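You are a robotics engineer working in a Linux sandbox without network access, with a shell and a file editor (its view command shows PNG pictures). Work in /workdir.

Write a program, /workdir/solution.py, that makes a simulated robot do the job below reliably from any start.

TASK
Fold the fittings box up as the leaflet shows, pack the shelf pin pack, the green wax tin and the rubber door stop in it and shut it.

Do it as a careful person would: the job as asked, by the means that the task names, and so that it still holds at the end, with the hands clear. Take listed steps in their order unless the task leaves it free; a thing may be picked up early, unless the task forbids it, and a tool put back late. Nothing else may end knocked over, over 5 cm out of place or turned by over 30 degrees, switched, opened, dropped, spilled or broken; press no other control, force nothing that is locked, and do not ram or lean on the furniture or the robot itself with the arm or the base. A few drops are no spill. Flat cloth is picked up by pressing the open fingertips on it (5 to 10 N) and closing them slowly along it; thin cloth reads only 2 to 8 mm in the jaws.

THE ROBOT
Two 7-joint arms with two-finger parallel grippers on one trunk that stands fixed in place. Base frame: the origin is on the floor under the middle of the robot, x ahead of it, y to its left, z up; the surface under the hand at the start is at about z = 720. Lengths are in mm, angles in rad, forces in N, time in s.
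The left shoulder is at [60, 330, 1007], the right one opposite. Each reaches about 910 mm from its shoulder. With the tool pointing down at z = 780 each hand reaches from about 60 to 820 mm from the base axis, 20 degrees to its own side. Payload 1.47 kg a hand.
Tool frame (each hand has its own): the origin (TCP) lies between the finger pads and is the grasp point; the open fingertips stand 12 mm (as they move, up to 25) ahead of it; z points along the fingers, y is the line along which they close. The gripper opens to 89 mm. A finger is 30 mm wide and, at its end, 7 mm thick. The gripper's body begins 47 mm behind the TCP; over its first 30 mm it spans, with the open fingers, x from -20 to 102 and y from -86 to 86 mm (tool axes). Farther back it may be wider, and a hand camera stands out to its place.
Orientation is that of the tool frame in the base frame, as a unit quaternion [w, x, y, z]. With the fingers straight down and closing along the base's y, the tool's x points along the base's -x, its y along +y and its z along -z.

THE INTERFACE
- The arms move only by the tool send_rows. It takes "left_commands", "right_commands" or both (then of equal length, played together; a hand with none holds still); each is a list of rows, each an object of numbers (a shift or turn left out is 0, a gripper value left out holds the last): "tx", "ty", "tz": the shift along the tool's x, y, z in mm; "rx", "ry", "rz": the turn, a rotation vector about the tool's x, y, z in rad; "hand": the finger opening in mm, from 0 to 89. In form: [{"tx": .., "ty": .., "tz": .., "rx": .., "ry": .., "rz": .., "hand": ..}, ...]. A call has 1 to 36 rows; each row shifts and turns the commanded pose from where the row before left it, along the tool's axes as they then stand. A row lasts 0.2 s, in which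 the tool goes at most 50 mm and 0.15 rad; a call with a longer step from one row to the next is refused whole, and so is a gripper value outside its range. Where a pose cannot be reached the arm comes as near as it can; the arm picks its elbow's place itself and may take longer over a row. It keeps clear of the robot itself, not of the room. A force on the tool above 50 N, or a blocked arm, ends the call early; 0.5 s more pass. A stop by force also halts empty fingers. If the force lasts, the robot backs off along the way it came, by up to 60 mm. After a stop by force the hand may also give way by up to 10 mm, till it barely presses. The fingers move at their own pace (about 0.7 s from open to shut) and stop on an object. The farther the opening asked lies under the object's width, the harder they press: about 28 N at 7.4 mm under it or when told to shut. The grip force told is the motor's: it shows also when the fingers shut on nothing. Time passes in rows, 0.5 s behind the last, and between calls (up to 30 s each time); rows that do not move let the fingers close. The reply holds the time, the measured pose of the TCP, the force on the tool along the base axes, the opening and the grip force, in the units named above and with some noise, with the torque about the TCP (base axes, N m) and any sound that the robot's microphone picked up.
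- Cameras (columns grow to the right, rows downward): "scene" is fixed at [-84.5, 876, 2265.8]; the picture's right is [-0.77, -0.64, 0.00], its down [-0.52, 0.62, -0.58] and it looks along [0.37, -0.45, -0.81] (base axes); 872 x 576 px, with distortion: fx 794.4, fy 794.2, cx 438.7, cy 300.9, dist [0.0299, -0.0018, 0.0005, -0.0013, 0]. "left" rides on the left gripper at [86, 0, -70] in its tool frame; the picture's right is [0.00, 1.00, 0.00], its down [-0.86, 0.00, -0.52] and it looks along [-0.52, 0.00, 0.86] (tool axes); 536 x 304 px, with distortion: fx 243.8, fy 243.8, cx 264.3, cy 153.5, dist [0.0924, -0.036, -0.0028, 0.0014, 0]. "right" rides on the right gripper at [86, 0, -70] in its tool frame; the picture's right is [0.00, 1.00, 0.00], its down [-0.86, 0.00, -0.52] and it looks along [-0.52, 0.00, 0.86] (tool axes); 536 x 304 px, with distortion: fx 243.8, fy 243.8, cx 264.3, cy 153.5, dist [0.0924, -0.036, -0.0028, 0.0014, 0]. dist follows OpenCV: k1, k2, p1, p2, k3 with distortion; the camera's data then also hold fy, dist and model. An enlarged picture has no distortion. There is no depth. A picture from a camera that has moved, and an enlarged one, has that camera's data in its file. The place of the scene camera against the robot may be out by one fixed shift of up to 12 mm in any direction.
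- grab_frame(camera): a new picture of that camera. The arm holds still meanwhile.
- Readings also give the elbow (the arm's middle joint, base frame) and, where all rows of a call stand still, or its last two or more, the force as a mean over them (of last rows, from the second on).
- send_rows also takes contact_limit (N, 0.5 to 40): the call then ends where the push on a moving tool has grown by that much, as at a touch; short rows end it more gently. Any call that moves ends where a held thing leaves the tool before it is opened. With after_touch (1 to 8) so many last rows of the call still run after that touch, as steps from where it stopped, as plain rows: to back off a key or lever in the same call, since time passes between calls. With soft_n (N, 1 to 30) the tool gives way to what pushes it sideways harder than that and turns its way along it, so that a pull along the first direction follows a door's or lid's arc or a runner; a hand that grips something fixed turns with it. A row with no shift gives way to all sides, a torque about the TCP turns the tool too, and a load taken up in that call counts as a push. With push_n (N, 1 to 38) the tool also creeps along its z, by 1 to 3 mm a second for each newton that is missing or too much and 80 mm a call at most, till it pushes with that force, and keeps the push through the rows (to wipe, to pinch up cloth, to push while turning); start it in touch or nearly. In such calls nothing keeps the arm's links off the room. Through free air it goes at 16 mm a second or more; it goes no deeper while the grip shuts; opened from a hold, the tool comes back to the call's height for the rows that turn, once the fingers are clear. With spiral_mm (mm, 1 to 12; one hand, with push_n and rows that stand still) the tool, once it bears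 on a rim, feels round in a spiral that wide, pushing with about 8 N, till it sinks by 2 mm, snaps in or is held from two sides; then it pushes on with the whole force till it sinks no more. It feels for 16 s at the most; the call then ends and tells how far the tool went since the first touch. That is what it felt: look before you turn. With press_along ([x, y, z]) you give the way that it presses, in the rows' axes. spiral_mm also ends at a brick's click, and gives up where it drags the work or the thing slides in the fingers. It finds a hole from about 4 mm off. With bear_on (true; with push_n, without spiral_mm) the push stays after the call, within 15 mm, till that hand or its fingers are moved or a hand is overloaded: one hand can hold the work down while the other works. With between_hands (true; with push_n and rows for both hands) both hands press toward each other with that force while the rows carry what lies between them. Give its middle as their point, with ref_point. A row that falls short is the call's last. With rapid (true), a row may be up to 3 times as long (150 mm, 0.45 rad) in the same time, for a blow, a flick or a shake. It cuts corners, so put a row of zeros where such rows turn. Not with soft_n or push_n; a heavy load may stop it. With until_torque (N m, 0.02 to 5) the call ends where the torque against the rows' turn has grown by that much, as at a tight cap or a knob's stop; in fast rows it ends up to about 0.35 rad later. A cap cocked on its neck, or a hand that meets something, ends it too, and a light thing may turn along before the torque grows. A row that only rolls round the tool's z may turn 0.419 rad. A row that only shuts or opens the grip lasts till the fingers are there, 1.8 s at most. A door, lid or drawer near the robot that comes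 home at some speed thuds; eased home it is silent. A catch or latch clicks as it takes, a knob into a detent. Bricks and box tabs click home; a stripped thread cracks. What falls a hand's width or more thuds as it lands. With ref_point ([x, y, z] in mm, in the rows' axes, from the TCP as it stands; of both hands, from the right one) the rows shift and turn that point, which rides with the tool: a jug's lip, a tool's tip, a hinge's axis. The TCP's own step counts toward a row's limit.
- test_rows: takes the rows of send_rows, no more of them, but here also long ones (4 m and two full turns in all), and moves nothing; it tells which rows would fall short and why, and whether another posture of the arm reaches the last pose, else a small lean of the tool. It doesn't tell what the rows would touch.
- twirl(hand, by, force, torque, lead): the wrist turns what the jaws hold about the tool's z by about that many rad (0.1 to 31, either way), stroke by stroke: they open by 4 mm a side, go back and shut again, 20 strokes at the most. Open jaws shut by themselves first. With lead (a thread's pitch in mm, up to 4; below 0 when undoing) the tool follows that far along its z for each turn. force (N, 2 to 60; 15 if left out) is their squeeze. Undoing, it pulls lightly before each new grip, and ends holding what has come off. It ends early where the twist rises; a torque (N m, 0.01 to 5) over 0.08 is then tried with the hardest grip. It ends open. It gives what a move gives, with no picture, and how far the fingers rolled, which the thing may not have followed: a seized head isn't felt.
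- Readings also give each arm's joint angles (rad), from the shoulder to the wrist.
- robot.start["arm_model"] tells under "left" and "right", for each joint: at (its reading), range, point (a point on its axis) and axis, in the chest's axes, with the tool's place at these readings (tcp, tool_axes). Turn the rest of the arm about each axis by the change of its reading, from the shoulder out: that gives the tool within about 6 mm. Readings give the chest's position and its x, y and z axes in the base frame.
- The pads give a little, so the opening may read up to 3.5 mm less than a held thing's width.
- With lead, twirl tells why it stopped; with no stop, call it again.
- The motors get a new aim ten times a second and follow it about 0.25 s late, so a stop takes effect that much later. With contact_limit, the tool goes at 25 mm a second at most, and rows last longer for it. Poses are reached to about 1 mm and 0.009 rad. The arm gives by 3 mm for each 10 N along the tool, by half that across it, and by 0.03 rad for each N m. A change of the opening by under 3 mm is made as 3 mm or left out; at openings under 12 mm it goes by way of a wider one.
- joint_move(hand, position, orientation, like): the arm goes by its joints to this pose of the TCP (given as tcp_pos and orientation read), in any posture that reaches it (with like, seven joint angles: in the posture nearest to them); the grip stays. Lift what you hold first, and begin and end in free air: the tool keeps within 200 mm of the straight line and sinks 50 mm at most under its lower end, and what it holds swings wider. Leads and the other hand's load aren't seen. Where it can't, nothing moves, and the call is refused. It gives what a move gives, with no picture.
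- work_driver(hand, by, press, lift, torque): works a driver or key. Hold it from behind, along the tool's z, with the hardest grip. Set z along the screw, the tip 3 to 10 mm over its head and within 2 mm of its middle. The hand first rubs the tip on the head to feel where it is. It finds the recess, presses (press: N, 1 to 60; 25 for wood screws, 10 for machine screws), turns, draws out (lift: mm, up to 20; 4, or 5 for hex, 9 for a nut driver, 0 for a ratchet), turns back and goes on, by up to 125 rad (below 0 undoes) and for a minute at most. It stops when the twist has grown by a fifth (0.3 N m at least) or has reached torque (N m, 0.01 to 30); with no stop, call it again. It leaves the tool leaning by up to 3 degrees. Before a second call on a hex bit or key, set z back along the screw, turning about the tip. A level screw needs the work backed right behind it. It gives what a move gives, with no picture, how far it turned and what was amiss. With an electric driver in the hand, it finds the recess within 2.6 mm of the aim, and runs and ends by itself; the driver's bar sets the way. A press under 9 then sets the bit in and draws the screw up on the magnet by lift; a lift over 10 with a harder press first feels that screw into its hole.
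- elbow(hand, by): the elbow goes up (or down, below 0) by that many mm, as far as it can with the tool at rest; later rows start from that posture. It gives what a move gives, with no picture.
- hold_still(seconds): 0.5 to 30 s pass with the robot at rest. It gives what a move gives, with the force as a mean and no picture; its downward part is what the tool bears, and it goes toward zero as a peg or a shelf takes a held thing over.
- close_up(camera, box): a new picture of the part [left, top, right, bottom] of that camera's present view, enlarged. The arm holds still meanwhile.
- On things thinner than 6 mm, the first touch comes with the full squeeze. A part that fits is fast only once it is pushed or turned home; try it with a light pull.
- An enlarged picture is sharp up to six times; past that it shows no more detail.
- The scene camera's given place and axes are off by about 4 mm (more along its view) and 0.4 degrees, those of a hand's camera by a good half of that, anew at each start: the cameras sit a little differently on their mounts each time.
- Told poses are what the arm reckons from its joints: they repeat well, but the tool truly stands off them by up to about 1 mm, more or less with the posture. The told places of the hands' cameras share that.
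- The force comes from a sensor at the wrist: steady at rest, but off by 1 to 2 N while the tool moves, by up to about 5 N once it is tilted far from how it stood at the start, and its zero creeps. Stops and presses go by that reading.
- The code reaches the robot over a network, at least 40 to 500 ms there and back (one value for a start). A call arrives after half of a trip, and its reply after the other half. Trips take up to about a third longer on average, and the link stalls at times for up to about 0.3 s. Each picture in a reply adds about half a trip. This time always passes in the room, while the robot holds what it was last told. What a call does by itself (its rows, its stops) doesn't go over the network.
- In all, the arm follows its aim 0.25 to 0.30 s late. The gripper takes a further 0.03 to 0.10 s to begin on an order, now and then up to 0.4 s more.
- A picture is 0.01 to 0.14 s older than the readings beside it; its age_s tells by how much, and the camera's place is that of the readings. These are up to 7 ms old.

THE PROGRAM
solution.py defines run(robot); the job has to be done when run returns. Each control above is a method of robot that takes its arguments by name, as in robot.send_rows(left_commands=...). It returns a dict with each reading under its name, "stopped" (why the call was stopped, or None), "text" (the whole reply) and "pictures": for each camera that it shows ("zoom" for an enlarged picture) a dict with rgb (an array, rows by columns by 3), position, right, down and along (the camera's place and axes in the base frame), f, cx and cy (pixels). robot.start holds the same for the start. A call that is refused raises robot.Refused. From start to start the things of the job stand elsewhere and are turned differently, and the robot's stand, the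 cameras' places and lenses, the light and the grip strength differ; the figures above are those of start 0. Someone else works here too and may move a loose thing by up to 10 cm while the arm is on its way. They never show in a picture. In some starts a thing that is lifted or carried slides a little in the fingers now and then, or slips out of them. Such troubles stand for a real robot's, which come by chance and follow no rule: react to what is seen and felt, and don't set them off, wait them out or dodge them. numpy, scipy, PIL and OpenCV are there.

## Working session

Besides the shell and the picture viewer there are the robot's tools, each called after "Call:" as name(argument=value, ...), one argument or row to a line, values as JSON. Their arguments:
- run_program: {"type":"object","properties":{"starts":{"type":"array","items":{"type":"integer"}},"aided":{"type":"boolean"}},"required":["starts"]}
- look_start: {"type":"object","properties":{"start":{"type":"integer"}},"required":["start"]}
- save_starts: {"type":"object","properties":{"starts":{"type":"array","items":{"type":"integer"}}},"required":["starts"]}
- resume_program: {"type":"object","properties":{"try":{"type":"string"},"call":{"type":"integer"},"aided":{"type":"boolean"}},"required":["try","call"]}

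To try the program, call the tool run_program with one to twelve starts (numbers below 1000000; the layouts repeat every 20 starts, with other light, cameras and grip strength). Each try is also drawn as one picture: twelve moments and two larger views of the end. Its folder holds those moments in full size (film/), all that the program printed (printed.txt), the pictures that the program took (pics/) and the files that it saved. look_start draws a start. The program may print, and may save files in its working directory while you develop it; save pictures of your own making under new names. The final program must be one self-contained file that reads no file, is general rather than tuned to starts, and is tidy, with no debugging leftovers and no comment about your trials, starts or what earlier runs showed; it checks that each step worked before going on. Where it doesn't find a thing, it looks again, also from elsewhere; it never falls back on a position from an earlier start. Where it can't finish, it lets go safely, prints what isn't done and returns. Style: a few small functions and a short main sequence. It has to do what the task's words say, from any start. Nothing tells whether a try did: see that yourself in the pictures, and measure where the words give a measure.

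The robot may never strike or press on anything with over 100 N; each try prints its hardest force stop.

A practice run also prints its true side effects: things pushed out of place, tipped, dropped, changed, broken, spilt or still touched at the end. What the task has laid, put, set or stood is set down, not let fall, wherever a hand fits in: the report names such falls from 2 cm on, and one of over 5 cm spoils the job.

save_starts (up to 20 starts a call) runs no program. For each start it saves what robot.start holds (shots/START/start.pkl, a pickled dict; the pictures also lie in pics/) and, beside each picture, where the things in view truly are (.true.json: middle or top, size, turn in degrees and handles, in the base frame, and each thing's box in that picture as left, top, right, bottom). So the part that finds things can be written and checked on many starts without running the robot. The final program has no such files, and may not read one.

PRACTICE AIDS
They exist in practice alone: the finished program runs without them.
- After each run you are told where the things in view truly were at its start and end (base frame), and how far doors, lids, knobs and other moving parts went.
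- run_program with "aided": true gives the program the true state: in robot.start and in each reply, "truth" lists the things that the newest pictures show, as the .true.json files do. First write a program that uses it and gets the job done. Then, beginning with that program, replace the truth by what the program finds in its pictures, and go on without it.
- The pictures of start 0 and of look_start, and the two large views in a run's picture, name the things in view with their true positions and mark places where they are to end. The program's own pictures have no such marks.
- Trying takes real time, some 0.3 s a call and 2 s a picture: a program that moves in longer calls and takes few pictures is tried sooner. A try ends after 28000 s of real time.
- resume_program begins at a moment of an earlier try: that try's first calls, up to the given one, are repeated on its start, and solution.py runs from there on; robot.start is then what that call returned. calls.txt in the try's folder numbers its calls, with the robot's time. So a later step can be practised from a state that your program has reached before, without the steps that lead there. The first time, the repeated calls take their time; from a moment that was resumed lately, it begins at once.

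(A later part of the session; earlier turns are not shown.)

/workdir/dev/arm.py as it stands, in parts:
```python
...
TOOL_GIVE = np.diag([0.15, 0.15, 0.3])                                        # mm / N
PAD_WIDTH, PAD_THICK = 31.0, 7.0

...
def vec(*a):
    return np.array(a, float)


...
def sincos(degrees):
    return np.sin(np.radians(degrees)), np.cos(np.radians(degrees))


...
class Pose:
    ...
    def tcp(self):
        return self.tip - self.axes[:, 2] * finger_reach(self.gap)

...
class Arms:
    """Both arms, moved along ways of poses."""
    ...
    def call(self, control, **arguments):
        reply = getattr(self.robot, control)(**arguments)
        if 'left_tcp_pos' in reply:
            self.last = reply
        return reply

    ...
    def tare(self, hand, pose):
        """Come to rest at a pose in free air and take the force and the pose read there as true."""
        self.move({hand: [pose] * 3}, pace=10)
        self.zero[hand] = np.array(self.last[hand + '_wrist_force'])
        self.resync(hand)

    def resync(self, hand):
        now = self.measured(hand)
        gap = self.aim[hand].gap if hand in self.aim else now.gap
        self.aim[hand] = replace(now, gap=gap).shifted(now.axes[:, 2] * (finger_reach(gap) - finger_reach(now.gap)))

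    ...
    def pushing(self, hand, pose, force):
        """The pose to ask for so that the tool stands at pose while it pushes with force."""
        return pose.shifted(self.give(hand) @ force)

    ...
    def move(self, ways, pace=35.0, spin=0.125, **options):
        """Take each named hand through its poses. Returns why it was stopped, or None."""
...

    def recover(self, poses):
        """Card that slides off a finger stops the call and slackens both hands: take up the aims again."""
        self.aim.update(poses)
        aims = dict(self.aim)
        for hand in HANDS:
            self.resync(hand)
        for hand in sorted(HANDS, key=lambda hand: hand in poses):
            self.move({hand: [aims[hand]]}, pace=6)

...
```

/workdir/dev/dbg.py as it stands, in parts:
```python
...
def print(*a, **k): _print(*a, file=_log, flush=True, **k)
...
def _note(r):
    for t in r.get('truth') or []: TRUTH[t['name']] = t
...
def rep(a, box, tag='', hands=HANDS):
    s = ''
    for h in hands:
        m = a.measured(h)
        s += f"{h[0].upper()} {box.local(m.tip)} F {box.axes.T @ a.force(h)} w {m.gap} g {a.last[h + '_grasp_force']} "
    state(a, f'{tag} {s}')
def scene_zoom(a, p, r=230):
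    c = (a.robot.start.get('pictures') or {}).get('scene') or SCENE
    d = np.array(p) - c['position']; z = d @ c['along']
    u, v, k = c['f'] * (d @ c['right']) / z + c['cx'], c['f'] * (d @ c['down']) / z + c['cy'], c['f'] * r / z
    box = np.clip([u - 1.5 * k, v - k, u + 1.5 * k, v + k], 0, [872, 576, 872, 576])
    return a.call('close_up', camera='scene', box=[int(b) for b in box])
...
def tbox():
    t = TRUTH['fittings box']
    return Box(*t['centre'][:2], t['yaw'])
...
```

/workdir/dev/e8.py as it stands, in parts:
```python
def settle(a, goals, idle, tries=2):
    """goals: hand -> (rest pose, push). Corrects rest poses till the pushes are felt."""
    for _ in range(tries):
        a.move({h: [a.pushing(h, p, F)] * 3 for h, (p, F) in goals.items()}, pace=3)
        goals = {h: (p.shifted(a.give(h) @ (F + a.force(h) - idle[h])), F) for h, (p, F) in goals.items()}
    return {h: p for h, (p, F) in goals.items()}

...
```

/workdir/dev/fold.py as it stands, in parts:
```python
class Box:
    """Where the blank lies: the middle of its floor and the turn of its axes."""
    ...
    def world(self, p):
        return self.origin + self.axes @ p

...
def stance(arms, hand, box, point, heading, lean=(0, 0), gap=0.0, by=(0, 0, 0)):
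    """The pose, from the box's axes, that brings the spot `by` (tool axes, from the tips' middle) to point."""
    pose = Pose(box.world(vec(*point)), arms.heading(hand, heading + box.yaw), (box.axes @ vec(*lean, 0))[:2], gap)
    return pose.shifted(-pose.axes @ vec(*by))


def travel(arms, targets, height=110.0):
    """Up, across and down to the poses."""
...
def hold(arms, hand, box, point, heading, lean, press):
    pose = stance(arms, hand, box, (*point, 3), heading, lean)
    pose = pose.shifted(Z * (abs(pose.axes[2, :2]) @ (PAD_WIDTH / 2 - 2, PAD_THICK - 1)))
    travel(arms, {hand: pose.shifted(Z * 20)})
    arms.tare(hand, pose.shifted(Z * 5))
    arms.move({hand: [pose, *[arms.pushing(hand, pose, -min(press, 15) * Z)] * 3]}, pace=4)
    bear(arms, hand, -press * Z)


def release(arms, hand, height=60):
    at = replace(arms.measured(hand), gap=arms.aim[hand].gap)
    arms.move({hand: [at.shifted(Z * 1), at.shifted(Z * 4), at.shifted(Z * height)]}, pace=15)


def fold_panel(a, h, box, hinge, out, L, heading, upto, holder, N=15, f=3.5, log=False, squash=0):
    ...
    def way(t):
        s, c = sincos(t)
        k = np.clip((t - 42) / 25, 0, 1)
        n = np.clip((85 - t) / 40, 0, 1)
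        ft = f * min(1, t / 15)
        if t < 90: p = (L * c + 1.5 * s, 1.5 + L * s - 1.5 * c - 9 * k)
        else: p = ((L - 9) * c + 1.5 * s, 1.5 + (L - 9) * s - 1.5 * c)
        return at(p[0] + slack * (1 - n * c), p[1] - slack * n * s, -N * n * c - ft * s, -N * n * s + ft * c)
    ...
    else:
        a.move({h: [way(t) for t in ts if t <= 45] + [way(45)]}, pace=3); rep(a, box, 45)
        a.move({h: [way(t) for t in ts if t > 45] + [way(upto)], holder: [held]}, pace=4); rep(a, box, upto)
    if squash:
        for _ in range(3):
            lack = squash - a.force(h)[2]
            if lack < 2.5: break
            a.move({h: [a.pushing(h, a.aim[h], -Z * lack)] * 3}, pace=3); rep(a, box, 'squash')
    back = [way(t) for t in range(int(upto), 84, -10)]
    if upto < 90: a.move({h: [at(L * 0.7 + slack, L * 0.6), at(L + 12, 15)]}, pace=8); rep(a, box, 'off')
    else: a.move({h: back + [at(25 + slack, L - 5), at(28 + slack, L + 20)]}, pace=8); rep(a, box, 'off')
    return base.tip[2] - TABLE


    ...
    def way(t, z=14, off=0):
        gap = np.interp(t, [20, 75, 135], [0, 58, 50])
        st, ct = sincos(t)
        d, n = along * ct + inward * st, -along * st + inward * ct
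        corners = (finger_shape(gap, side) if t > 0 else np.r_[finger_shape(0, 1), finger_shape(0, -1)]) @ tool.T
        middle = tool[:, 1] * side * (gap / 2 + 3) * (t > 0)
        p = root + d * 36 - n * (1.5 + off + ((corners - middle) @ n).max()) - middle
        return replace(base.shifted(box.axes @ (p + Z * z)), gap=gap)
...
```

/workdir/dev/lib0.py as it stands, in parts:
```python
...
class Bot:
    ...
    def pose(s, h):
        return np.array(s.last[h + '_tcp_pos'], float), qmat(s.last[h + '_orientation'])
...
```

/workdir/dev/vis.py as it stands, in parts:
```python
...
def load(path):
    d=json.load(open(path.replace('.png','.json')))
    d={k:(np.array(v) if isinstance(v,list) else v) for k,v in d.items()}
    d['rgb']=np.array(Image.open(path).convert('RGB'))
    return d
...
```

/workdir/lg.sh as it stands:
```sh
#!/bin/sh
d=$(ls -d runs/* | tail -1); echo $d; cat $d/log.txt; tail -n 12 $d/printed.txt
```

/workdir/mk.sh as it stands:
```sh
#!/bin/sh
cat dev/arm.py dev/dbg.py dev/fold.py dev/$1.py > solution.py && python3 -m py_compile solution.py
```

```bash
cd /workdir && cat dev/kin.py | head -60; python3 - <<'EOF'
import pickle, numpy as np
np.set_printoptions(precision=2, suppress=True, linewidth=200)
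for i in range(20):
    s=pickle.load(open(f'shots/{i}/start.pkl','rb'))
    print(i, np.array(s['left_tcp_pos']), np.array(s['left_joint angles']), np.array(s['right_tcp_pos']), np.array(s['right_joint angles']), s['chest position'])
EOF
```

```text
import numpy as np
from scipy.spatial.transform import Rotation as Rot
P0=np.array([[0,0,0],[0,0,0],[0,0,293],[52.5,0,293],[-25,0,635.5],[-25,0,635.5],[-101,0,732.5]],float)
TCP0=np.array([-101,0,882.35]); T0=np.diag([-1.,-1,1])
LO=np.array([-3.054,-2.024,-3.054,-0.052,-3.054,-1.658,-3.054]); HI=np.array([3.054,2.059,3.054,3.159,3.054,3.106,3.054])
def rz(a): c,s=np.cos(a),np.sin(a); return np.array([[c,-s,0],[s,c,0],[0,0,1]])
def ry(a): c,s=np.cos(a),np.sin(a); return np.array([[c,0,s],[0,1,0],[-s,0,c]])
def fk(h,q):
    sg=-1 if h=='left' else 1
    p=np.array([60,-330.*sg,1007]); R=np.eye(3); pts=[]; ax=[]; Rs=[]
    prev=np.zeros(3)
    for i in range(7):
        p=p+R@(P0[i]-prev); prev=P0[i]
        pts.append(p); ax.append(R[:,1] if i%2 else sg*R[:,2])
        R=R@(ry(q[i]) if i%2 else rz(sg*q[i])); Rs.append(R)
    return p+R@(TCP0-prev), R@T0, np.array(pts), np.array(ax), Rs
def jac(h,q):
    p,R,pts,ax,_=fk(h,q)
    return p,R,np.r_[np.cross(ax,p-pts).T/300,ax.T]
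def ik(h,p1,R1,q0,n=60):
    q=np.array(q0,float)
    for i in range(n):
        p,R,J=jac(h,q)
        e=np.r_[(p1-p)/300,Rot.from_matrix(R1@R.T).as_rotvec()]
        if np.linalg.norm(e)<1e-4: break
        e*=min(1,0.4/np.linalg.norm(e))
        q=np.clip(q+J.T@np.linalg.solve(J@J.T+1e-4*np.eye(6),e),LO,HI)
    p,R,J=jac(h,q)
    return q,np.linalg.norm(p1-p),np.degrees(np.linalg.norm(Rot.from_matrix(R1@R.T).as_rotvec()))
if __name__=='__main__':
    print(fk('left',[0.552,0.915,0.293,1.365,-0.298,0.901,-3.035])[:2])
    print(fk('right',[2.135,-0.312,-1.873,2.66,-0.675,0.482,-2.683])[:3])
0 [ 482.6  436.4 1043.3] [-0.64 -0.16  0.36  1.98  0.06  1.31  2.84] [ 451.2 -102.7  979.1] [ 0.45 -0.07  0.07  2.08  0.01  1.13 -2.62] [-0.1, -0.0, 1007.0]
1 [ 430.2  170.4 1029.6] [ 0.69 -0.26 -0.25  2.12 -0.07  1.27 -2.68] [ 430.8 -168.3 1064.3] [ 1.48 -0.44 -0.86  2.02 -0.33  1.43 -2.43] [-0.1, -0.2, 1006.9]
2 [ 407.4  219.6 1044.1] [ 0.65 -0.41 -0.28  2.2  -0.11  1.34 -2.72] [ 478.9 -236.4 1010.8] [ 1.51 -0.43 -1.11  2.07 -0.4   1.29 -2.59] [0.1, 0.0, 1007.0]
3 [486.6 219.1 963.4] [ 1.69 -0.41 -1.29  2.13 -0.43  1.16 -2.54] [ 418.4 -197.6 1030.6] [ 1.4  -0.54 -0.84  2.17 -0.4   1.37 -2.42] [-0.0, 0.0, 1007.0]
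4 [483.2 186.3 964.3] [ 0.55 -0.07 -0.21  2.13 -0.02  1.08 -2.8 ] [ 400.6 -231.2 1038.2] [ 1.34 -0.67 -0.79  2.22 -0.47  1.45 -2.41] [-0.1, -0.0, 1007.0]
5 [507.5 163.5 967.8] [ 0.1   0.03  0.26  2.   -0.01  1.11 -2.78] [ 537.8 -291.6  986.8] [ 1.8  -0.46 -1.51  1.94 -0.48  1.26 -2.7 ] [0.1, -0.0, 1007.1]
6 [ 414.4  206.3 1066.5] [ 0.93 -0.41 -0.48  2.1  -0.18  1.41 -2.63] [ 594.4 -217.2  975.8] [-0.84  0.78  1.47  1.65 -0.79  1.44 -2.43] [0.0, -0.0, 1007.1]
7 [632.2 206.  969.2] [-0.47  0.56  0.91  1.5  -0.45  1.3  -2.65] [ 443.7 -322.4  989. ] [ 1.26 -0.66 -1.01  2.25 -0.56  1.33 -2.63] [0.0, 0.1, 1007.0]
8 [ 413.4  208.6 1044.5] [ 0.66 -0.38 -0.28  2.17 -0.1   1.33 -2.71] [ 436.7 -152.9  995.1] [ 1.46 -0.34 -0.91  2.16 -0.28  1.21 -2.47] [0.0, -0.1, 1006.9]
9 [ 471.5  238.9 1021.4] [ 1.33 -0.37 -0.97  2.08 -0.31  1.29 -2.66] [ 443.7 -131.5  983.3] [ 0.82 -0.14 -0.33  2.14 -0.05  1.14 -2.62] [-0.2, 0.0, 1007.0]
10 [ 421.8  191.4 1016.6] [ 0.67 -0.32 -0.27  2.21 -0.09  1.24 -2.7 ] [ 479.3 -107.3 1037.5] [ 0.43 -0.02  0.06  1.86  0.    1.3  -2.65] [0.0, 0.1, 1006.9]
11 [ 439.5  145.3 1006.1] [ 0.7  -0.19 -0.23  2.12 -0.04  1.2  -2.65] [ 421.7 -189.4 1062. ] [ 1.44 -0.52 -0.84  2.07 -0.38  1.45 -2.42] [-0.0, -0.0, 1007.0]
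12 [ 446.   124.  1059.1] [ 0.72 -0.15 -0.21  1.93 -0.03  1.35 -2.62] [ 422.6 -188.9 1053.2] [ 1.44 -0.51 -0.84  2.09 -0.38  1.42 -2.42] [0.0, -0.1, 1007.0]
13 [ 480.8  231.9 1009.7] [ 1.6  -0.48 -1.17  2.06 -0.45  1.31 -2.54] [ 632.4 -170.8  972.9] [-0.33  0.56  0.82  1.45 -0.41  1.32 -2.63] [-0.0, 0.0, 1007.1]
14 [ 444.2  250.7 1061. ] [ 1.18 -0.45 -0.79  2.06 -0.32  1.42 -2.64] [ 435.8 -153.8  995.8] [ 1.46 -0.34 -0.91  2.16 -0.28  1.21 -2.46] [-0.1, 0.1, 1007.0]
15 [ 448.4  290.1 1001.5] [ 1.31 -0.6  -0.99  2.21 -0.51  1.32 -2.6 ] [ 590.  -174.8  962.1] [-0.41  0.38  0.82  1.69 -0.3   1.2  -2.66] [0.1, -0.1, 1007.0]
16 [ 425.5  181.8 1050.8] [ 0.68 -0.3  -0.26  2.09 -0.08  1.34 -2.69] [ 438.4 -147.9 1031.3] [ 1.45 -0.33 -0.88  2.06 -0.26  1.31 -2.47] [-0.0, 0.1, 1007.0]
17 [ 428.1  176.1 1051.2] [ 0.69 -0.28 -0.25  2.08 -0.07  1.34 -2.68] [ 442.2 -135.8 1060.7] [ 0.98 -0.19 -0.46  1.96 -0.09  1.36 -2.6 ] [-0.1, -0.0, 1007.0]
18 [480.9 231.1 986.4] [ 1.62 -0.48 -1.21  2.11 -0.47  1.25 -2.53] [ 428.2 -174.9 1035.7] [ 1.44 -0.45 -0.86  2.11 -0.34  1.35 -2.44] [0.1, -0.0, 1006.9]
19 [526.4 180.3 967. ] [ 2.13 -0.5  -1.6   1.94 -0.54  1.24 -2.43] [ 387.9 -252.2 1057.7] [ 1.29 -0.74 -0.74  2.21 -0.47  1.53 -2.43] [-0.0, 0.2, 1007.2]
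```

```bash
cd /workdir && python3 - <<'EOF'
s=open('dev/arm.py').read()
s=s.replace("""    def recover(self, poses):""","""    def settle(self, hand, pose):
        \"\"\"Go to a pose in free air by the joints, with the elbow out to the side.\"\"\"
        x, y, z, w = Rotation.from_matrix(pose.axes).as_quat()
        self.call('joint_move', hand=hand, position=pose.tcp.tolist(), orientation=[w, x, y, z], like=ELBOW_OUT)
        self.resync(hand)

    def recover(self, poses):""")
s=s.replace("""PAD_WIDTH, PAD_THICK""","""ELBOW_OUT = [-0.7, 0.85, 0.9, 1.8, -0.7, 0.9, 0.0]
PAD_WIDTH, PAD_THICK""",1)
open('dev/arm.py','w').write(s)
s=open('dev/fold.py').read()
s=s.replace("""    back = [way(t)""","""    if upto > 90: a.call('hold_still', seconds=4)
    back = [way(t)""")
open('dev/fold.py','w').write(s)
EOF
cat > dev/e16.py <<'EOF'
def run(robot):
    a = Arms(robot); _note(robot.start)
    box = Box(516, -20, 180)
    travel(a, {'right': stance(a, 'right', box, (-140, 230, 110), 90)})
    a.settle('right', stance(a, 'right', box, (-140, 230, 130), 90))
    hold(a, 'left', box, (30, 140), 0, (0, -25), 30); rep(a, box, 'hold')
    fold_panel(a, 'right', box, (-97, 215), (-1, 0), 38, 90, 157, 'left', N=15, f=4.5)
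    release(a, 'left', 120); rep(a, box, 'released')
    box = tbox()
    travel(a, {'right': stance(a, 'right', box, (-140, 230, 130), 90)})
    a.settle('right', stance(a, 'right', box, (0, 310, 130), 0)); print(a.last['right_joint angles'])
    hold(a, 'left', box, (0, 135), 0, (0, -25), 30); rep(a, box, 'hold')
    fold_panel(a, 'right', box, (0, 265), (0, 1), 36, 0, 170, 'left', N=18, f=5.5, log=True)
    release(a, 'left', 120); rep(a, box, 'released')
    scene_zoom(a, box.world(vec(0, 150, 0)))
EOF
./mk.sh e16
```

```text
(no output)
```

Call:
resume_program(
  try="041_start1",
  call=196,
  aided=true,
)

```text
start 1: the program ran to its end; ended at 563 s after 55 calls; force stops 0; side effects: none; picture: runs/046_start1/film.png
truly, at the start (base frame, mm): fittings box middle [538.0, -135.0, 722.0], turned -157.0 degrees; shelf pin pack middle [634.0, 244.0, 733.0], turned 9.0 degrees; fittings box inside top [539.0, -136.0, 723.0], turned -157.0 degrees; green wax tin middle [458.0, 93.0, 732.0], turned -17.0 degrees; rubber door stop middle [559.0, 119.0, 735.0], turned -4.0 degrees; fittings box right side middle [424.0, -184.0, 722.0], turned to -0.0 degrees (shut 90.0, open 0.0); fittings box inner wall middle [478.0, 3.0, 722.0], turned to 0.0 degrees (shut 90.0, open 0.0); watch cushion middle [433.0, 370.0, 737.0], turned -90.0 degrees; fittings box right front ear middle [384.0, -91.0, 722.0], turned to -0.0 degrees (shut 90.0, open 0.0); fittings box right back ear middle [464.0, -275.0, 722.0], turned to 0.0 degrees (shut 90.0, open 0.0); watch cushion middle [513.0, 370.0, 737.0], turned -90.0 degrees; fittings box wall top middle [488.0, -20.0, 722.0], turned to 0.0 degrees (shut 90.0, open 0.0); fittings box front wall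 middle [498.0, -44.0, 722.0], turned to -0.0 degrees (shut 90.0, open 0.0); fittings box back wall middle [577.0, -226.0, 722.0], turned to -0.1 degrees (shut 90.0, open 0.0); watch cushion middle [593.0, 370.0, 737.0], turned -90.0 degrees; fittings box left front ear middle [611.0, 8.0, 722.0], turned to -0.0 degrees (shut 90.0, open 0.0)
truly, at the end (base frame, mm): fittings box middle [516.0, -20.0, 721.0], turned -180.0 degrees; shelf pin pack middle [562.0, -20.0, 736.0], turned 1.0 degrees; fittings box inside top [516.0, -22.0, 723.0], turned -180.0 degrees; green wax tin middle [472.0, 7.0, 735.0], turned 74.0 degrees; rubber door stop middle [471.0, -52.0, 738.0], turned 86.0 degrees; fittings box lid flap middle [518.0, -287.0, 740.0], turned to 85.0 degrees (shut 90.0, open 0.0); fittings box lid middle [518.0, -214.0, 722.0], turned to 0.0 degrees (shut 90.0, open 0.0); fittings box back wall middle [517.0, -120.0, 721.0], turned to -0.0 degrees (shut 90.0, open 0.0); fittings box right back ear middle [440.0, -97.0, 744.0], turned to 83.5 degrees (shut 90.0, open 0.0); fittings box right lid wing middle [423.0, -217.0, 738.0], turned to 99.6 degrees (shut 90.0, open 0.0); fittings box left back ear middle [593.0, -93.0, 744.0], turned to 89.9 degrees (shut 90.0, open 0.0); fittings box left lid wing middle [615.0, -216.0, 739.0], turned to 87.5 degrees (shut 90.0, open 0.0); fittings box right side middle [415.0, -21.0, 744.0], turned to 89.6 degrees (shut 90.0, open 0.0); fittings box left side middle [618.0, -20.0, 744.0], turned to 89.6 degrees (shut 90.0, open 0.0); fittings box wall top middle [516.0, 53.0, 767.0], turned to 88.5 degrees (shut 90.0, open 0.0); fittings box inner wall middle [516.0, 49.0, 745.0], turned to 90.6 degrees (shut 90.0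, open 0.0)
truly, parts that move: fittings box right side turns from 90 (shut) to 0 (open) degrees: -0 at the start, -0 to 89.6 on the way, 89.6 at the end; fittings box inner wall turns from 90 (shut) to 0 (open) degrees: 0 at the start, 0 to 90.6 on the way, 90.6 at the end; fittings box right front ear turns from 90 (shut) to 0 (open) degrees: -0 at the start, -0 to -0 on the way, -0 at the end; fittings box right back ear turns from 90 (shut) to 0 (open) degrees: 0 at the start, 0 to 83.5 on the way, 83.5 at the end; fittings box wall top turns from 90 (shut) to 0 (open) degrees: 0 at the start, 0 to 88.5 on the way, 88.5 at the end; fittings box front wall turns from 90 (shut) to 0 (open) degrees: -0 at the start, -0 to -0 on the way, -0 at the end; fittings box back wall turns from 90 (shut) to 0 (open) degrees: -0.1 at the start, -0.1 to -0 on the way, -0 at the end; fittings box left front ear turns from 90 (shut) to 0 (open) degrees: -0 at the start, -0 to -0 on the way, -0 at the end
```

```bash
cd /workdir && ./lg.sh | cut -c1-220; tail -2 $(ls -d runs/* | tail -1)/calls.txt
```

```text
runs/046_start1
hold L [ 29.6 140.5   3.2] F [ 0.4 -2.2 31.1] w 0.0 g 20.3 R [-139.9  229.2  129.7] F [-0.   0.4  0.1] w 0.0 g 21.4  [7] t 471.8 box [516.0, -20.0, 722.0] -179.0 0 | inner_wall=90.6 Lback_ear=89.9 Lside=89.7 Rback_ear=83
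down L [ 29.6 140.5   3.2] F [ 0.3 -1.9 30.7] w 0.0 g 20.6 R [-146.1  214.3    1.6] F [ 2.4 -0.2  7.3] w 0.0 g 21.0  [10] t 476.8 box [516.0, -20.0, 722.0] -179.0 0 | 
press L [ 30.  140.7   3.1] F [ 6.8 -0.7 30. ] w 0.0 g 20.5 R [-141.1  215.7    1.9] F [-13.    0.4   1.3] w 0.0 g 20.9  [12] t 480.0 box [516.0, -20.0, 722.0] -179.0 0 | 
press L [ 30.  140.7   3.1] F [ 6.7 -0.8 30.1] w 0.0 g 20.6 R [-140.9  215.8    1.9] F [-13.6   0.6   0.9] w 0.0 g 20.9  [13] t 481.3 box [516.0, -20.0, 722.0] -179.0 0 | 
45 L [ 30.2 140.9   3.1] F [ 6.5 -0.6 29.8] w 0.0 g 20.8 R [-130.6  216.8   26.3] F [-12.3   1.6   4.8] w 0.0 g 20.3  [14] t 484.8 box [516.0, -21.0, 722.0] -180.0 0 | Llid_wing=42.8
157 L [ 30.2 140.8   3.2] F [ 1.3 -0.7 29.5] w 0.0 g 20.9 R [-76.4 215.8  15. ] F [-0.7  1.6  4. ] w 0.0 g 21.4  [15] t 489.5 box [516.0, -21.0, 722.0] -180.0 0 | Llid_wing=157.6
off L [ 30.2 140.8   3.2] F [ 1.4 -0.7 29.4] w 0.0 g 20.8 R [-131.2  214.6   59.4] F [-0.1  0.1  0.1] w 0.0 g 21.4  [17] t 497.9 box [516.0, -21.0, 722.0] -180.0 0 | Llid_wing=87.5
released L [ 30.3 140.9 122.5] F [-0.2 -0.1  0.1] w 0.0 g 21.3 R [-131.9  214.7   59.3] F [0.1 0.1 0.1] w 0.0 g 20.8  [18] t 500.8 box [516.0, -21.0, 721.0] -180.0 0 | 
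[0.496, 0.663, -0.777, 1.587, -2.635, -1.103, -0.412]
hold L [ -0.6 135.4   3.2] F [-1.1  0.  28.7] w 0.0 g 20.8 R [ -0.  309.8 130.3] F [0. 0. 0.] w 0.0 g 21.2  [26] t 516.7 box [516.0, -21.0, 721.0] -180.0 0 | 
down L [ -0.7 135.4   3.2] F [-1.2  0.3 28.3] w 0.0 g 20.7 R [  0.5 312.1   1.6] F [ 0.7 -1.4  6.4] w 0.0 g 21.5  [29] t 521.4 box [516.0, -21.0, 721.0] -180.0 0 | 
press L [ -0.6 135.4   3.1] F [-0.8 -7.8 30.2] w 0.0 g 21.1 R [  0.2 305.9   1.7] F [-1.9 12.2  1.3] w 0.0 g 20.9  [31] t 525.3 box [516.0, -21.0, 721.0] -180.0 0 | 
press L [ -0.6 135.4   3.1] F [-0.8 -7.9 30.4] w 0.0 g 21.3 R [  0.2 305.3   1.7] F [-1.4 15.9  1.3] w 0.0 g 20.9  [32] t 526.8 box [516.0, -21.0, 721.0] -180.0 0 | 
press L [ -0.6 135.4   3.1] F [-0.6 -8.  30.4] w 0.0 g 21.1 R [  0.2 305.2   1.7] F [-0.6 17.5  1.4] w 0.0 g 20.9  [33] t 528.1 box [516.0, -21.0, 721.0] -180.0 0 | 
5 L [ -0.6 135.4   3.1] F [-0.7 -7.8 30.4] w 0.0 g 20.7 R [  0.2 305.    4.3] F [ 0.9 17.3 -0.1] w 0.0 g 21.0  [34] t 529.4 box [516.0, -21.0, 721.0] -180.0 0 | lid_flap=4.3
10 L [ -0.6 135.3   3.1] F [-0.7 -8.  30.5] w 0.0 g 20.8 R [  0.3 304.4   7.7] F [-0.9 17.6 -0.1] w 0.0 g 20.9  [35] t 530.5 box [516.0, -21.0, 721.0] -180.0 0 | lid_flap=9.8
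15 L [ -0.6 135.3   3.1] F [-0.6 -8.1 30.5] w 0.0 g 20.7 R [  0.3 303.8  10.9] F [-0.8 17.6 -0.3] w 0.0 g 20.5  [36] t 531.6 box [516.0, -21.0, 721.0] -180.0 0 | lid_flap=14.9
20 L [ -0.6 135.3   3.1] F [-0.6 -8.  30.3] w 0.0 g 21.3 R [  0.3 303.   13. ] F [-0.4 17.3  0.6] w 0.0 g 21.1  [37] t 532.7 box [516.0, -21.0, 721.0] -180.0 0 | lid_flap=18.4
28 L [ -0.6 135.3   3.1] F [-0.9 -7.9 30.3] w 0.0 g 20.3 R [  0.3 301.7  16.4] F [ 0.  16.5  2.4] w 0.0 g 20.7  [38] t 534.0 box [516.0, -21.0, 721.0] -180.0 0 | lid_flap=24.7
35 L [ -0.6 135.3   3.1] F [-0.5 -8.1 30.3] w 0.0 g 21.0 R [  0.4 299.2  20.5] F [-0.5 16.9  4.8] w 0.0 g 20.8  [39] t 535.0 box [516.0, -21.0, 721.0] -180.0 0 | lid_flap=31.8
45 L [ -0.6 135.3   3.1] F [-0.9 -8.  30.3] w 0.0 g 21.1 R [  0.4 297.   23.8] F [ 0.  16.7  7.1] w 0.0 g 20.6  [40] t 536.4 box [516.0, -21.0, 721.0] -180.0 0 | lid_flap=38.1
55 L [ -0.6 135.3   3.2] F [-1.1 -0.1 28.4] w 0.0 g 20.8 R [  0.4 295.4  25.6] F [ 0.8 16.3  8.2] w 0.0 g 20.9  [41] t 537.6 box [516.0, -20.0, 722.0] -180.0 0 | lid_flap=42.2
65 L [ -0.6 135.2   3.2] F [-1.2 -0.1 28.5] w 0.0 g 21.3 R [  0.3 292.4  28.5] F [ 1.8 15.7 10.9] w 0.0 g 20.6  [42] t 538.7 box [516.0, -20.0, 721.0] -180.0 0 | lid_flap=48.5
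80 L [ -0.6 135.2   3.2] F [-1.6  0.2 28.2] w 0.0 g 21.3 R [  0.4 282.2  35. ] F [ 4.6 10.2 14.1] w 0.0 g 21.1  [43] t 540.2 box [516.0, -20.0, 721.0] -180.0 0 | lid_flap=68.5
90 L [ -0.6 135.2   3.2] F [-1.6  0.3 28.2] w 0.0 g 20.9 R [  0.4 271.9  37.7] F [ 6.4  5.7 15.8] w 0.0 g 21.1  [44] t 541.7 box [516.0, -20.0, 721.0] -180.0 0 | lid_flap=85.1
105 L [ -0.6 135.2   3.1] F [-1.2  0.  28.5] w 0.0 g 20.8 R [  0.2 263.4  31.2] F [0.  3.3 5. ] w 0.0 g 21.0  [45] t 543.2 box [516.0, -20.0, 721.0] -180.0 0 | lid_flap=104.6
120 L [ -0.6 135.2   3.1] F [-1.2  0.  28.6] w 0.0 g 20.6 R [  0.2 256.1  27.9] F [-0.2  2.2  4.2] w 0.0 g 20.7  [46] t 544.7 box [516.0, -20.0, 721.0] -180.0 0 | lid_flap=120.2
130 L [ -0.6 135.2   3.1] F [-1.2 -0.1 28.5] w 0.0 g 20.5 R [  0.1 252.5  25.5] F [-0.5  1.8  4. ] w 0.0 g 21.1  [47] t 546.0 box [516.0, -20.0, 721.0] -180.0 0 | lid_flap=128.5
140 L [ -0.6 135.2   3.1] F [-1.1  0.  28.6] w 0.0 g 21.1 R [  0.2 248.6  22. ] F [-0.8  2.3  3.2] w 0.0 g 21.1  [48] t 547.3 box [516.0, -20.0, 721.0] -180.0 0 | lid_flap=138.7
150 L [ -0.6 135.2   3.1] F [-1.3  0.  28.6] w 0.0 g 21.2 R [  0.2 245.8  18.1] F [-0.2  0.7  4.1] w 0.0 g 21.3  [49] t 548.6 box [516.0, -20.0, 721.0] -180.0 0 | lid_flap=148.5
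160 L [ -0.6 135.2   3.1] F [-1.2 -0.1 28.5] w 0.0 g 21.2 R [  0.2 243.7  14.2] F [-0.9 -0.3  4. ] w 0.0 g 20.8  [50] t 549.9 box [516.0, -20.0, 721.0] -180.0 0 | lid_flap=158.5
170 L [ -0.6 135.2   3.2] F [-1.4  0.1 28.5] w 0.0 g 20.7 R [  0.2 241.9   8.8] F [-0.1 -1.4  4. ] w 0.0 g 21.3  [51] t 551.2 box [516.0, -20.0, 721.0] -180.0 0 | lid_flap=169.8
off L [ -0.6 135.2   3.1] F [-1.2  0.  28.5] w 0.0 g 20.9 R [  0.6 297.3  57.8] F [ 0.1 -0.   0. ] w 0.0 g 20.4  [53] t 560.0 box [516.0, -20.0, 721.0] -180.0 0 | lid_flap=85.0
released L [ -1.1 135.7 122.6] F [0.2 0.3 0.2] w 0.0 g 20.6 R [  0.  297.8  57.8] F [0. 0. 0.] w 0.0 g 20.3  [54] t 562.9 box [516.0, -20.0, 721.0] -180.0 0 | 
250 562.9 s send_rows
251 563.0 s close_up
```

```bash
cd /workdir && python3 - <<'EOF'
s=open('dev/arm.py').read()
s=s.replace("""        self.call('joint_move', hand=hand, position=pose.tcp.tolist(), orientation=[w, x, y, z], like=ELBOW_OUT)""",
"""        roll = np.radians(30 + (pose.heading if hand == 'left' else -pose.heading))
        self.call('joint_move', hand=hand, position=pose.tcp.tolist(), orientation=[w, x, y, z], like=ELBOW_OUT + [roll])""")
s=s.replace("ELBOW_OUT = [-0.7, 0.85, 0.9, 1.8, -0.7, 0.9, 0.0]","ELBOW_OUT = [-0.7, 0.85, 0.9, 1.8, -0.7, 0.9]")
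open('dev/arm.py','w').write(s)
s=open('dev/fold.py').read()
s=s.replace("pose = stance(arms, hand, box, (*point, 3), heading, lean)","pose = stance(arms, hand, box, (*point, 3)[:3], heading, lean)")
open('dev/fold.py','w').write(s)
EOF
cat > dev/e18.py <<'EOF'
def run(robot):
    a = Arms(robot); _note(robot.start)
    box = Box(516, -20, 180)
    h = 'right'
    U = box.axes @ Y
    travel(a, {h: stance(a, h, box, (0, 310, 130), 0)})
    a.settle(h, stance(a, h, box, (30, 290, 130), 0)); print(a.last['right_joint angles'])
    hold(a, 'left', box, (-20, -70.5, 48), 0, (0, -30), 28); rep(a, box, 'hold')
    def at(y, z, lean=0, push=0, down=0):
        s, c = sincos(lean)
        return a.pushing(h, stance(a, h, box, (30, y + 5.5 * c, z - 5.5 * s + 1.5), 0, (0, lean)), -U * push - Z * down)
    travel(a, {h: at(275, 20)})
    a.tare(h, at(275, 1))
    a.move({h: [at(266, 1, 0, 7)] * 3}, pace=2); rep(a, box, 'press')
    def first(t):
        s, c = sincos(t)
        r = np.interp(t, [40, 90], [189.5, 125])
        n = np.interp(t, [30, 50], [6, 0])
        return at(76.5 + r * c + 1.5 * s, 1.5 + r * s - 1.5 * c, np.interp(t, [30, 80], [0, 32]), n * c + 1.5 * s, n * s - 1.5 * c)
    def second(t):
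        s, c = sincos(t)
        return at(76.5 - 80 * s + 1.5 * c, 46.2 + 80 * c + 1.5 * s + np.interp(t, [50, 90], [0, 5.8]), 32, 3 * c + 1, 3 * s)
    for t in (3, 6, 10, 15, 20, 30, 40, 50, 60, 70, 80, 90):
        a.move({h: [first(t)] * 2}, pace=6); rep(a, box, t)
    scene_zoom(a, box.world(vec(0, 50, 50)))
    for t in (10, 20, 30, 40, 50, 60, 65, 70, 75, 80):
        a.move({h: [second(t)] * 2}, pace=5); rep(a, box, t)
    scene_zoom(a, box.world(vec(0, 0, 50)), 150)
    a.call('close_up', camera='left', box=[130, 100, 400, 304])
EOF
./mk.sh e18
```

```text
(no output)
```

Call:
resume_program(
  try="046_start1",
  call=250,
  aided=true,
)

```text
start 1: the program crashed; ended at 580 s after 8 calls; force stops 1, the hardest at 50 N; side effects: fb box roll is still touched; fb box flap is still touched; picture: runs/047_start1/film.png
truly, at the start (base frame, mm): fittings box middle [538.0, -135.0, 722.0], turned -157.0 degrees; shelf pin pack middle [634.0, 244.0, 733.0], turned 9.0 degrees; fittings box inside top [539.0, -136.0, 723.0], turned -157.0 degrees; green wax tin middle [458.0, 93.0, 732.0], turned -17.0 degrees; rubber door stop middle [559.0, 119.0, 735.0], turned -4.0 degrees; fittings box right side middle [424.0, -184.0, 722.0], turned to -0.0 degrees (shut 90.0, open 0.0); fittings box inner wall middle [478.0, 3.0, 722.0], turned to 0.0 degrees (shut 90.0, open 0.0); watch cushion middle [433.0, 370.0, 737.0], turned -90.0 degrees; fittings box right front ear middle [384.0, -91.0, 722.0], turned to -0.0 degrees (shut 90.0, open 0.0); fittings box right back ear middle [464.0, -275.0, 722.0], turned to 0.0 degrees (shut 90.0, open 0.0); watch cushion middle [513.0, 370.0, 737.0], turned -90.0 degrees; fittings box wall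 top middle [488.0, -20.0, 722.0], turned to 0.0 degrees (shut 90.0, open 0.0); fittings box front wall middle [498.0, -44.0, 722.0], turned to -0.0 degrees (shut 90.0, open 0.0); fittings box back wall middle [577.0, -226.0, 722.0], turned to -0.1 degrees (shut 90.0, open 0.0); watch cushion middle [593.0, 370.0, 737.0], turned -90.0 degrees; fittings box left front ear middle [611.0, 8.0, 722.0], turned to -0.0 degrees (shut 90.0, open 0.0)
truly, at the end (base frame, mm): fittings box middle [516.0, -20.0, 721.0], turned -180.0 degrees; fittings box wall top middle [516.0, 53.0, 767.0], turned to 88.5 degrees (shut 90.0, open 0.0); fittings box lid flap middle [518.0, -285.0, 740.0], turned to 88.2 degrees (shut 90.0, open 0.0); fittings box front wall middle [516.0, 57.0, 744.0], turned to 89.6 degrees (shut 90.0, open 0.0); fittings box inner wall middle [516.0, 49.0, 745.0], turned to 90.5 degrees (shut 90.0, open 0.0); fittings box lid middle [518.0, -213.0, 721.0], turned to -0.0 degrees (shut 90.0, open 0.0); fittings box right lid wing middle [424.0, -217.0, 738.0], turned to 99.6 degrees (shut 90.0, open 0.0); fittings box right side middle [415.0, -21.0, 744.0], turned to 89.6 degrees (shut 90.0, open 0.0); fittings box left lid wing middle [615.0, -216.0, 739.0], turned to 87.5 degrees (shut 90.0, open 0.0); fittings box left back ear middle [593.0, -93.0, 744.0], turned to 89.9 degrees (shut 90.0, open 0.0); fittings box back wall middle [517.0, -119.0, 722.0], turned to 0.0 degrees (shut 90.0, open 0.0); watch cushion middle [513.0, 370.0, 737.0], turned -90.0 degrees; watch cushion middle [433.0, 370.0, 737.0], turned -90.0 degrees; box leaflet middle [851.0, 189.0, 846.0], turned -85.0 degrees; ring pad middle [673.0, 370.0, 735.0], turned -90.0 degrees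; short divider middle [565.0, 440.0, 753.0], turned 0.0 degrees
truly, parts that move: fittings box right side turns from 90 (shut) to 0 (open) degrees: -0 at the start, -0 to 89.6 on the way, 89.6 at the end; fittings box inner wall turns from 90 (shut) to 0 (open) degrees: 0 at the start, 0 to 90.6 on the way, 90.5 at the end; fittings box right front ear turns from 90 (shut) to 0 (open) degrees: -0 at the start, -0 to -0 on the way, -0 at the end; fittings box right back ear turns from 90 (shut) to 0 (open) degrees: 0 at the start, 0 to 83.5 on the way, 83.5 at the end; fittings box wall top turns from 90 (shut) to 0 (open) degrees: 0 at the start, 0 to 88.5 on the way, 88.5 at the end; fittings box front wall turns from 90 (shut) to 0 (open) degrees: -0 at the start, -0 to 89.6 on the way, 89.6 at the end; fittings box back wall turns from 90 (shut) to 0 (open) degrees: -0.1 at the start, -0.1 to -0 on the way, 0 at the end; fittings box left front ear turns from 90 (shut) to 0 (open) degrees: -0 at the start, -0 to -0 on the way, -0 at the end
Traceback (most recent call last):
  File "solution.py", line 442, in run
    travel(a, {h: at(275, 20)})
    ~~~~~~^^^^^^^^^^^^^^^^^^^^^
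  File "solution.py", line 279, in travel
    raise Trouble('a hand met something on its way')
<run_path>.Trouble: a hand met something on its way
```

```bash
cd /workdir && ./lg.sh | cut -c1-250; tail -2 $(ls -d runs/* | tail -1)/calls.txt; ls $(ls -d runs/* | tail -1)/pics
```

```text
runs/047_start1
[-1.36, 1.302, 1.785, 2.232, -1.23, 1.571, -2.238]
hold L [-20.5 -69.9  48.7] F [-0.1 -0.3 27.1] w 0.0 g 20.8 R [ 30.4 289.6 130.3] F [0.2 0.4 0.2] w 0.0 g 21.0  [7] t 577.7 box [516.0, -20.0, 721.0] -180.0 0 | inner_wall=90.6 Lback_ear=89.9 Llid_wing=87.5 Lside=89.6 lid_flap=85.0 Rback_ear=83.5 Rlid
STOP stopped in row 5 (right hand): the force on the tool passed its limit at 50 N (the readings are from after the stop); the commanded pose is now the measured one
Traceback (most recent call last):
  File "solution.py", line 442, in run
    travel(a, {h: at(275, 20)})
    ~~~~~~^^^^^^^^^^^^^^^^^^^^^
  File "solution.py", line 279, in travel
    raise Trouble('a hand met something on its way')
<run_path>.Trouble: a hand met something on its way
257 577.7 s send_rows
258 579.6 s send_rowsls: cannot access 'runs/047_start1/pics': No such file or directory
```

```bash
cd /workdir && python3 - <<'EOF'
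s=open('dev/e18.py').read()
s=s.replace("a.settle(h, stance(a, h, box, (30, 290, 130), 0))","a.settle(h, stance(a, h, box, (30, 290, 130), 90))")
s=s.replace("(30, y + 5.5 * c, z - 5.5 * s + 1.5), 0, (0, lean))","(30, y + 3.5 * nrm[0] + 12 * c - 3.5 * s, z + 3.5 * nrm[1] - 12 * s - 3.5 * c + 1.5), 90, (0, lean))")
s=s.replace("def at(y, z, lean=0, push=0, down=0):","def at(y, z, lean=0, push=0, down=0, nrm=(1, 0)):")
s=s.replace("at(275, 20)","at(277, 20)").replace("at(275, 1)","at(277, 5)").replace("at(266, 1, 0, 7)","at(266.5, 4.5, 0, 8)")
s=s.replace("1.5 + r * s - 1.5 * c, np.interp(t, [30, 80], [0, 32]), n * c + 1.5 * s, n * s - 1.5 * c)","1.5 + r * s - 1.5 * c + np.interp(t, [10, 40], [4.5, -8]), np.interp(t, [30, 80], [0, 15]), n * c + 1.5 * s, n * s - 1.5 * c)")
s=s.replace("[6, 0])","[8, 0])").replace("[189.5, 125]","[190, 133]")
s=s.replace("46.2 + 80 * c + 1.5 * s + np.interp(t, [50, 90], [0, 5.8]), 32, 3 * c + 1, 3 * s)","46.2 + 80 * c + 1.5 * s, 15, 3 * c + 1, 3 * s, (c, s))")
open('dev/e18.py','w').write(s)
EOF
./mk.sh e18
```

```text
(no output)
```

Call:
resume_program(
  try="046_start1",
  call=250,
  aided=true,
)

```text
start 1: the program ran to its end; ended at 620 s after 35 calls; force stops 0; side effects: fb box front is still touched; fb box roll is still touched; fb box lid is still touched; picture: runs/048_start1/film.png
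truly, at the start (base frame, mm): fittings box middle [538.0, -135.0, 722.0], turned -157.0 degrees; shelf pin pack middle [634.0, 244.0, 733.0], turned 9.0 degrees; fittings box inside top [539.0, -136.0, 723.0], turned -157.0 degrees; green wax tin middle [458.0, 93.0, 732.0], turned -17.0 degrees; rubber door stop middle [559.0, 119.0, 735.0], turned -4.0 degrees; fittings box right side middle [424.0, -184.0, 722.0], turned to -0.0 degrees (shut 90.0, open 0.0); fittings box inner wall middle [478.0, 3.0, 722.0], turned to 0.0 degrees (shut 90.0, open 0.0); watch cushion middle [433.0, 370.0, 737.0], turned -90.0 degrees; fittings box right front ear middle [384.0, -91.0, 722.0], turned to -0.0 degrees (shut 90.0, open 0.0); fittings box right back ear middle [464.0, -275.0, 722.0], turned to 0.0 degrees (shut 90.0, open 0.0); watch cushion middle [513.0, 370.0, 737.0], turned -90.0 degrees; fittings box wall top middle [488.0, -20.0, 722.0], turned to 0.0 degrees (shut 90.0, open 0.0); fittings box front wall middle [498.0, -44.0, 722.0], turned to -0.0 degrees (shut 90.0, open 0.0); fittings box back wall middle [577.0, -226.0, 722.0], turned to -0.1 degrees (shut 90.0, open 0.0); watch cushion middle [593.0, 370.0, 737.0], turned -90.0 degrees; fittings box left front ear middle [611.0, 8.0, 722.0], turned to -0.0 degrees (shut 90.0, open 0.0)
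truly, at the end (base frame, mm): fittings box middle [516.0, -20.0, 721.0], turned -180.0 degrees; shelf pin pack middle [561.0, -20.0, 736.0], turned 0.0 degrees; fittings box wall top middle [516.0, 53.0, 767.0], turned to 88.5 degrees (shut 90.0, open 0.0); fittings box front wall middle [516.0, 56.0, 744.0], turned to 90.3 degrees (shut 90.0, open 0.0); fittings box inner wall middle [516.0, 49.0, 744.0], turned to 90.5 degrees (shut 90.0, open 0.0); fittings box lid flap middle [516.0, 6.0, 774.0], turned to 92.5 degrees (shut 90.0, open 0.0); fittings box lid middle [517.0, -67.0, 769.0], turned to 128.5 degrees (shut 90.0, open 0.0); fittings box right lid wing middle [426.0, -59.0, 755.0], turned to 112.0 degrees (shut 90.0, open 0.0); fittings box right side middle [415.0, -21.0, 744.0], turned to 89.1 degrees (shut 90.0, open 0.0); fittings box right back ear middle [418.0, -69.0, 744.0], turned to 172.0 degrees (shut 90.0, open 0.0); fittings box back wall middle [517.0, -116.0, 734.0], turned to 33.1 degrees (shut 90.0, open 0.0); fittings box left side middle [618.0, -20.0, 744.0], turned to 89.1 degrees (shut 90.0, open 0.0); fittings box left lid wing middle [607.0, -58.0, 755.0], turned to 111.6 degrees (shut 90.0, open 0.0); fittings box left back ear middle [615.0, -68.0, 744.0], turned to 172.0 degrees (shut 90.0, open 0.0); watch cushion middle [433.0, 370.0, 737.0], turned -90.0 degrees; box leaflet middle [851.0, 189.0, 846.0], turned -85.0 degrees
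truly, parts that move: fittings box right side turns from 90 (shut) to 0 (open) degrees: -0 at the start, -0 to 89.6 on the way, 89.1 at the end; fittings box inner wall turns from 90 (shut) to 0 (open) degrees: 0 at the start, 0 to 90.6 on the way, 90.5 at the end; fittings box right front ear turns from 90 (shut) to 0 (open) degrees: -0 at the start, -0 to 89.8 on the way, 89.8 at the end; fittings box right back ear turns from 90 (shut) to 0 (open) degrees: 0 at the start, 0 to 172 on the way, 172 at the end; fittings box wall top turns from 90 (shut) to 0 (open) degrees: 0 at the start, 0 to 88.5 on the way, 88.5 at the end; fittings box front wall turns from 90 (shut) to 0 (open) degrees: -0 at the start, -0 to 90.5 on the way, 90.3 at the end; fittings box back wall turns from 90 (shut) to 0 (open) degrees: -0.1 at the start, -0.1 to 33.1 on the way, 33.1 at the end; fittings box left front ear turns from 90 (shut) to 0 (open) degrees: -0 at the start, -0 to -0 on the way, -0 at the end
```

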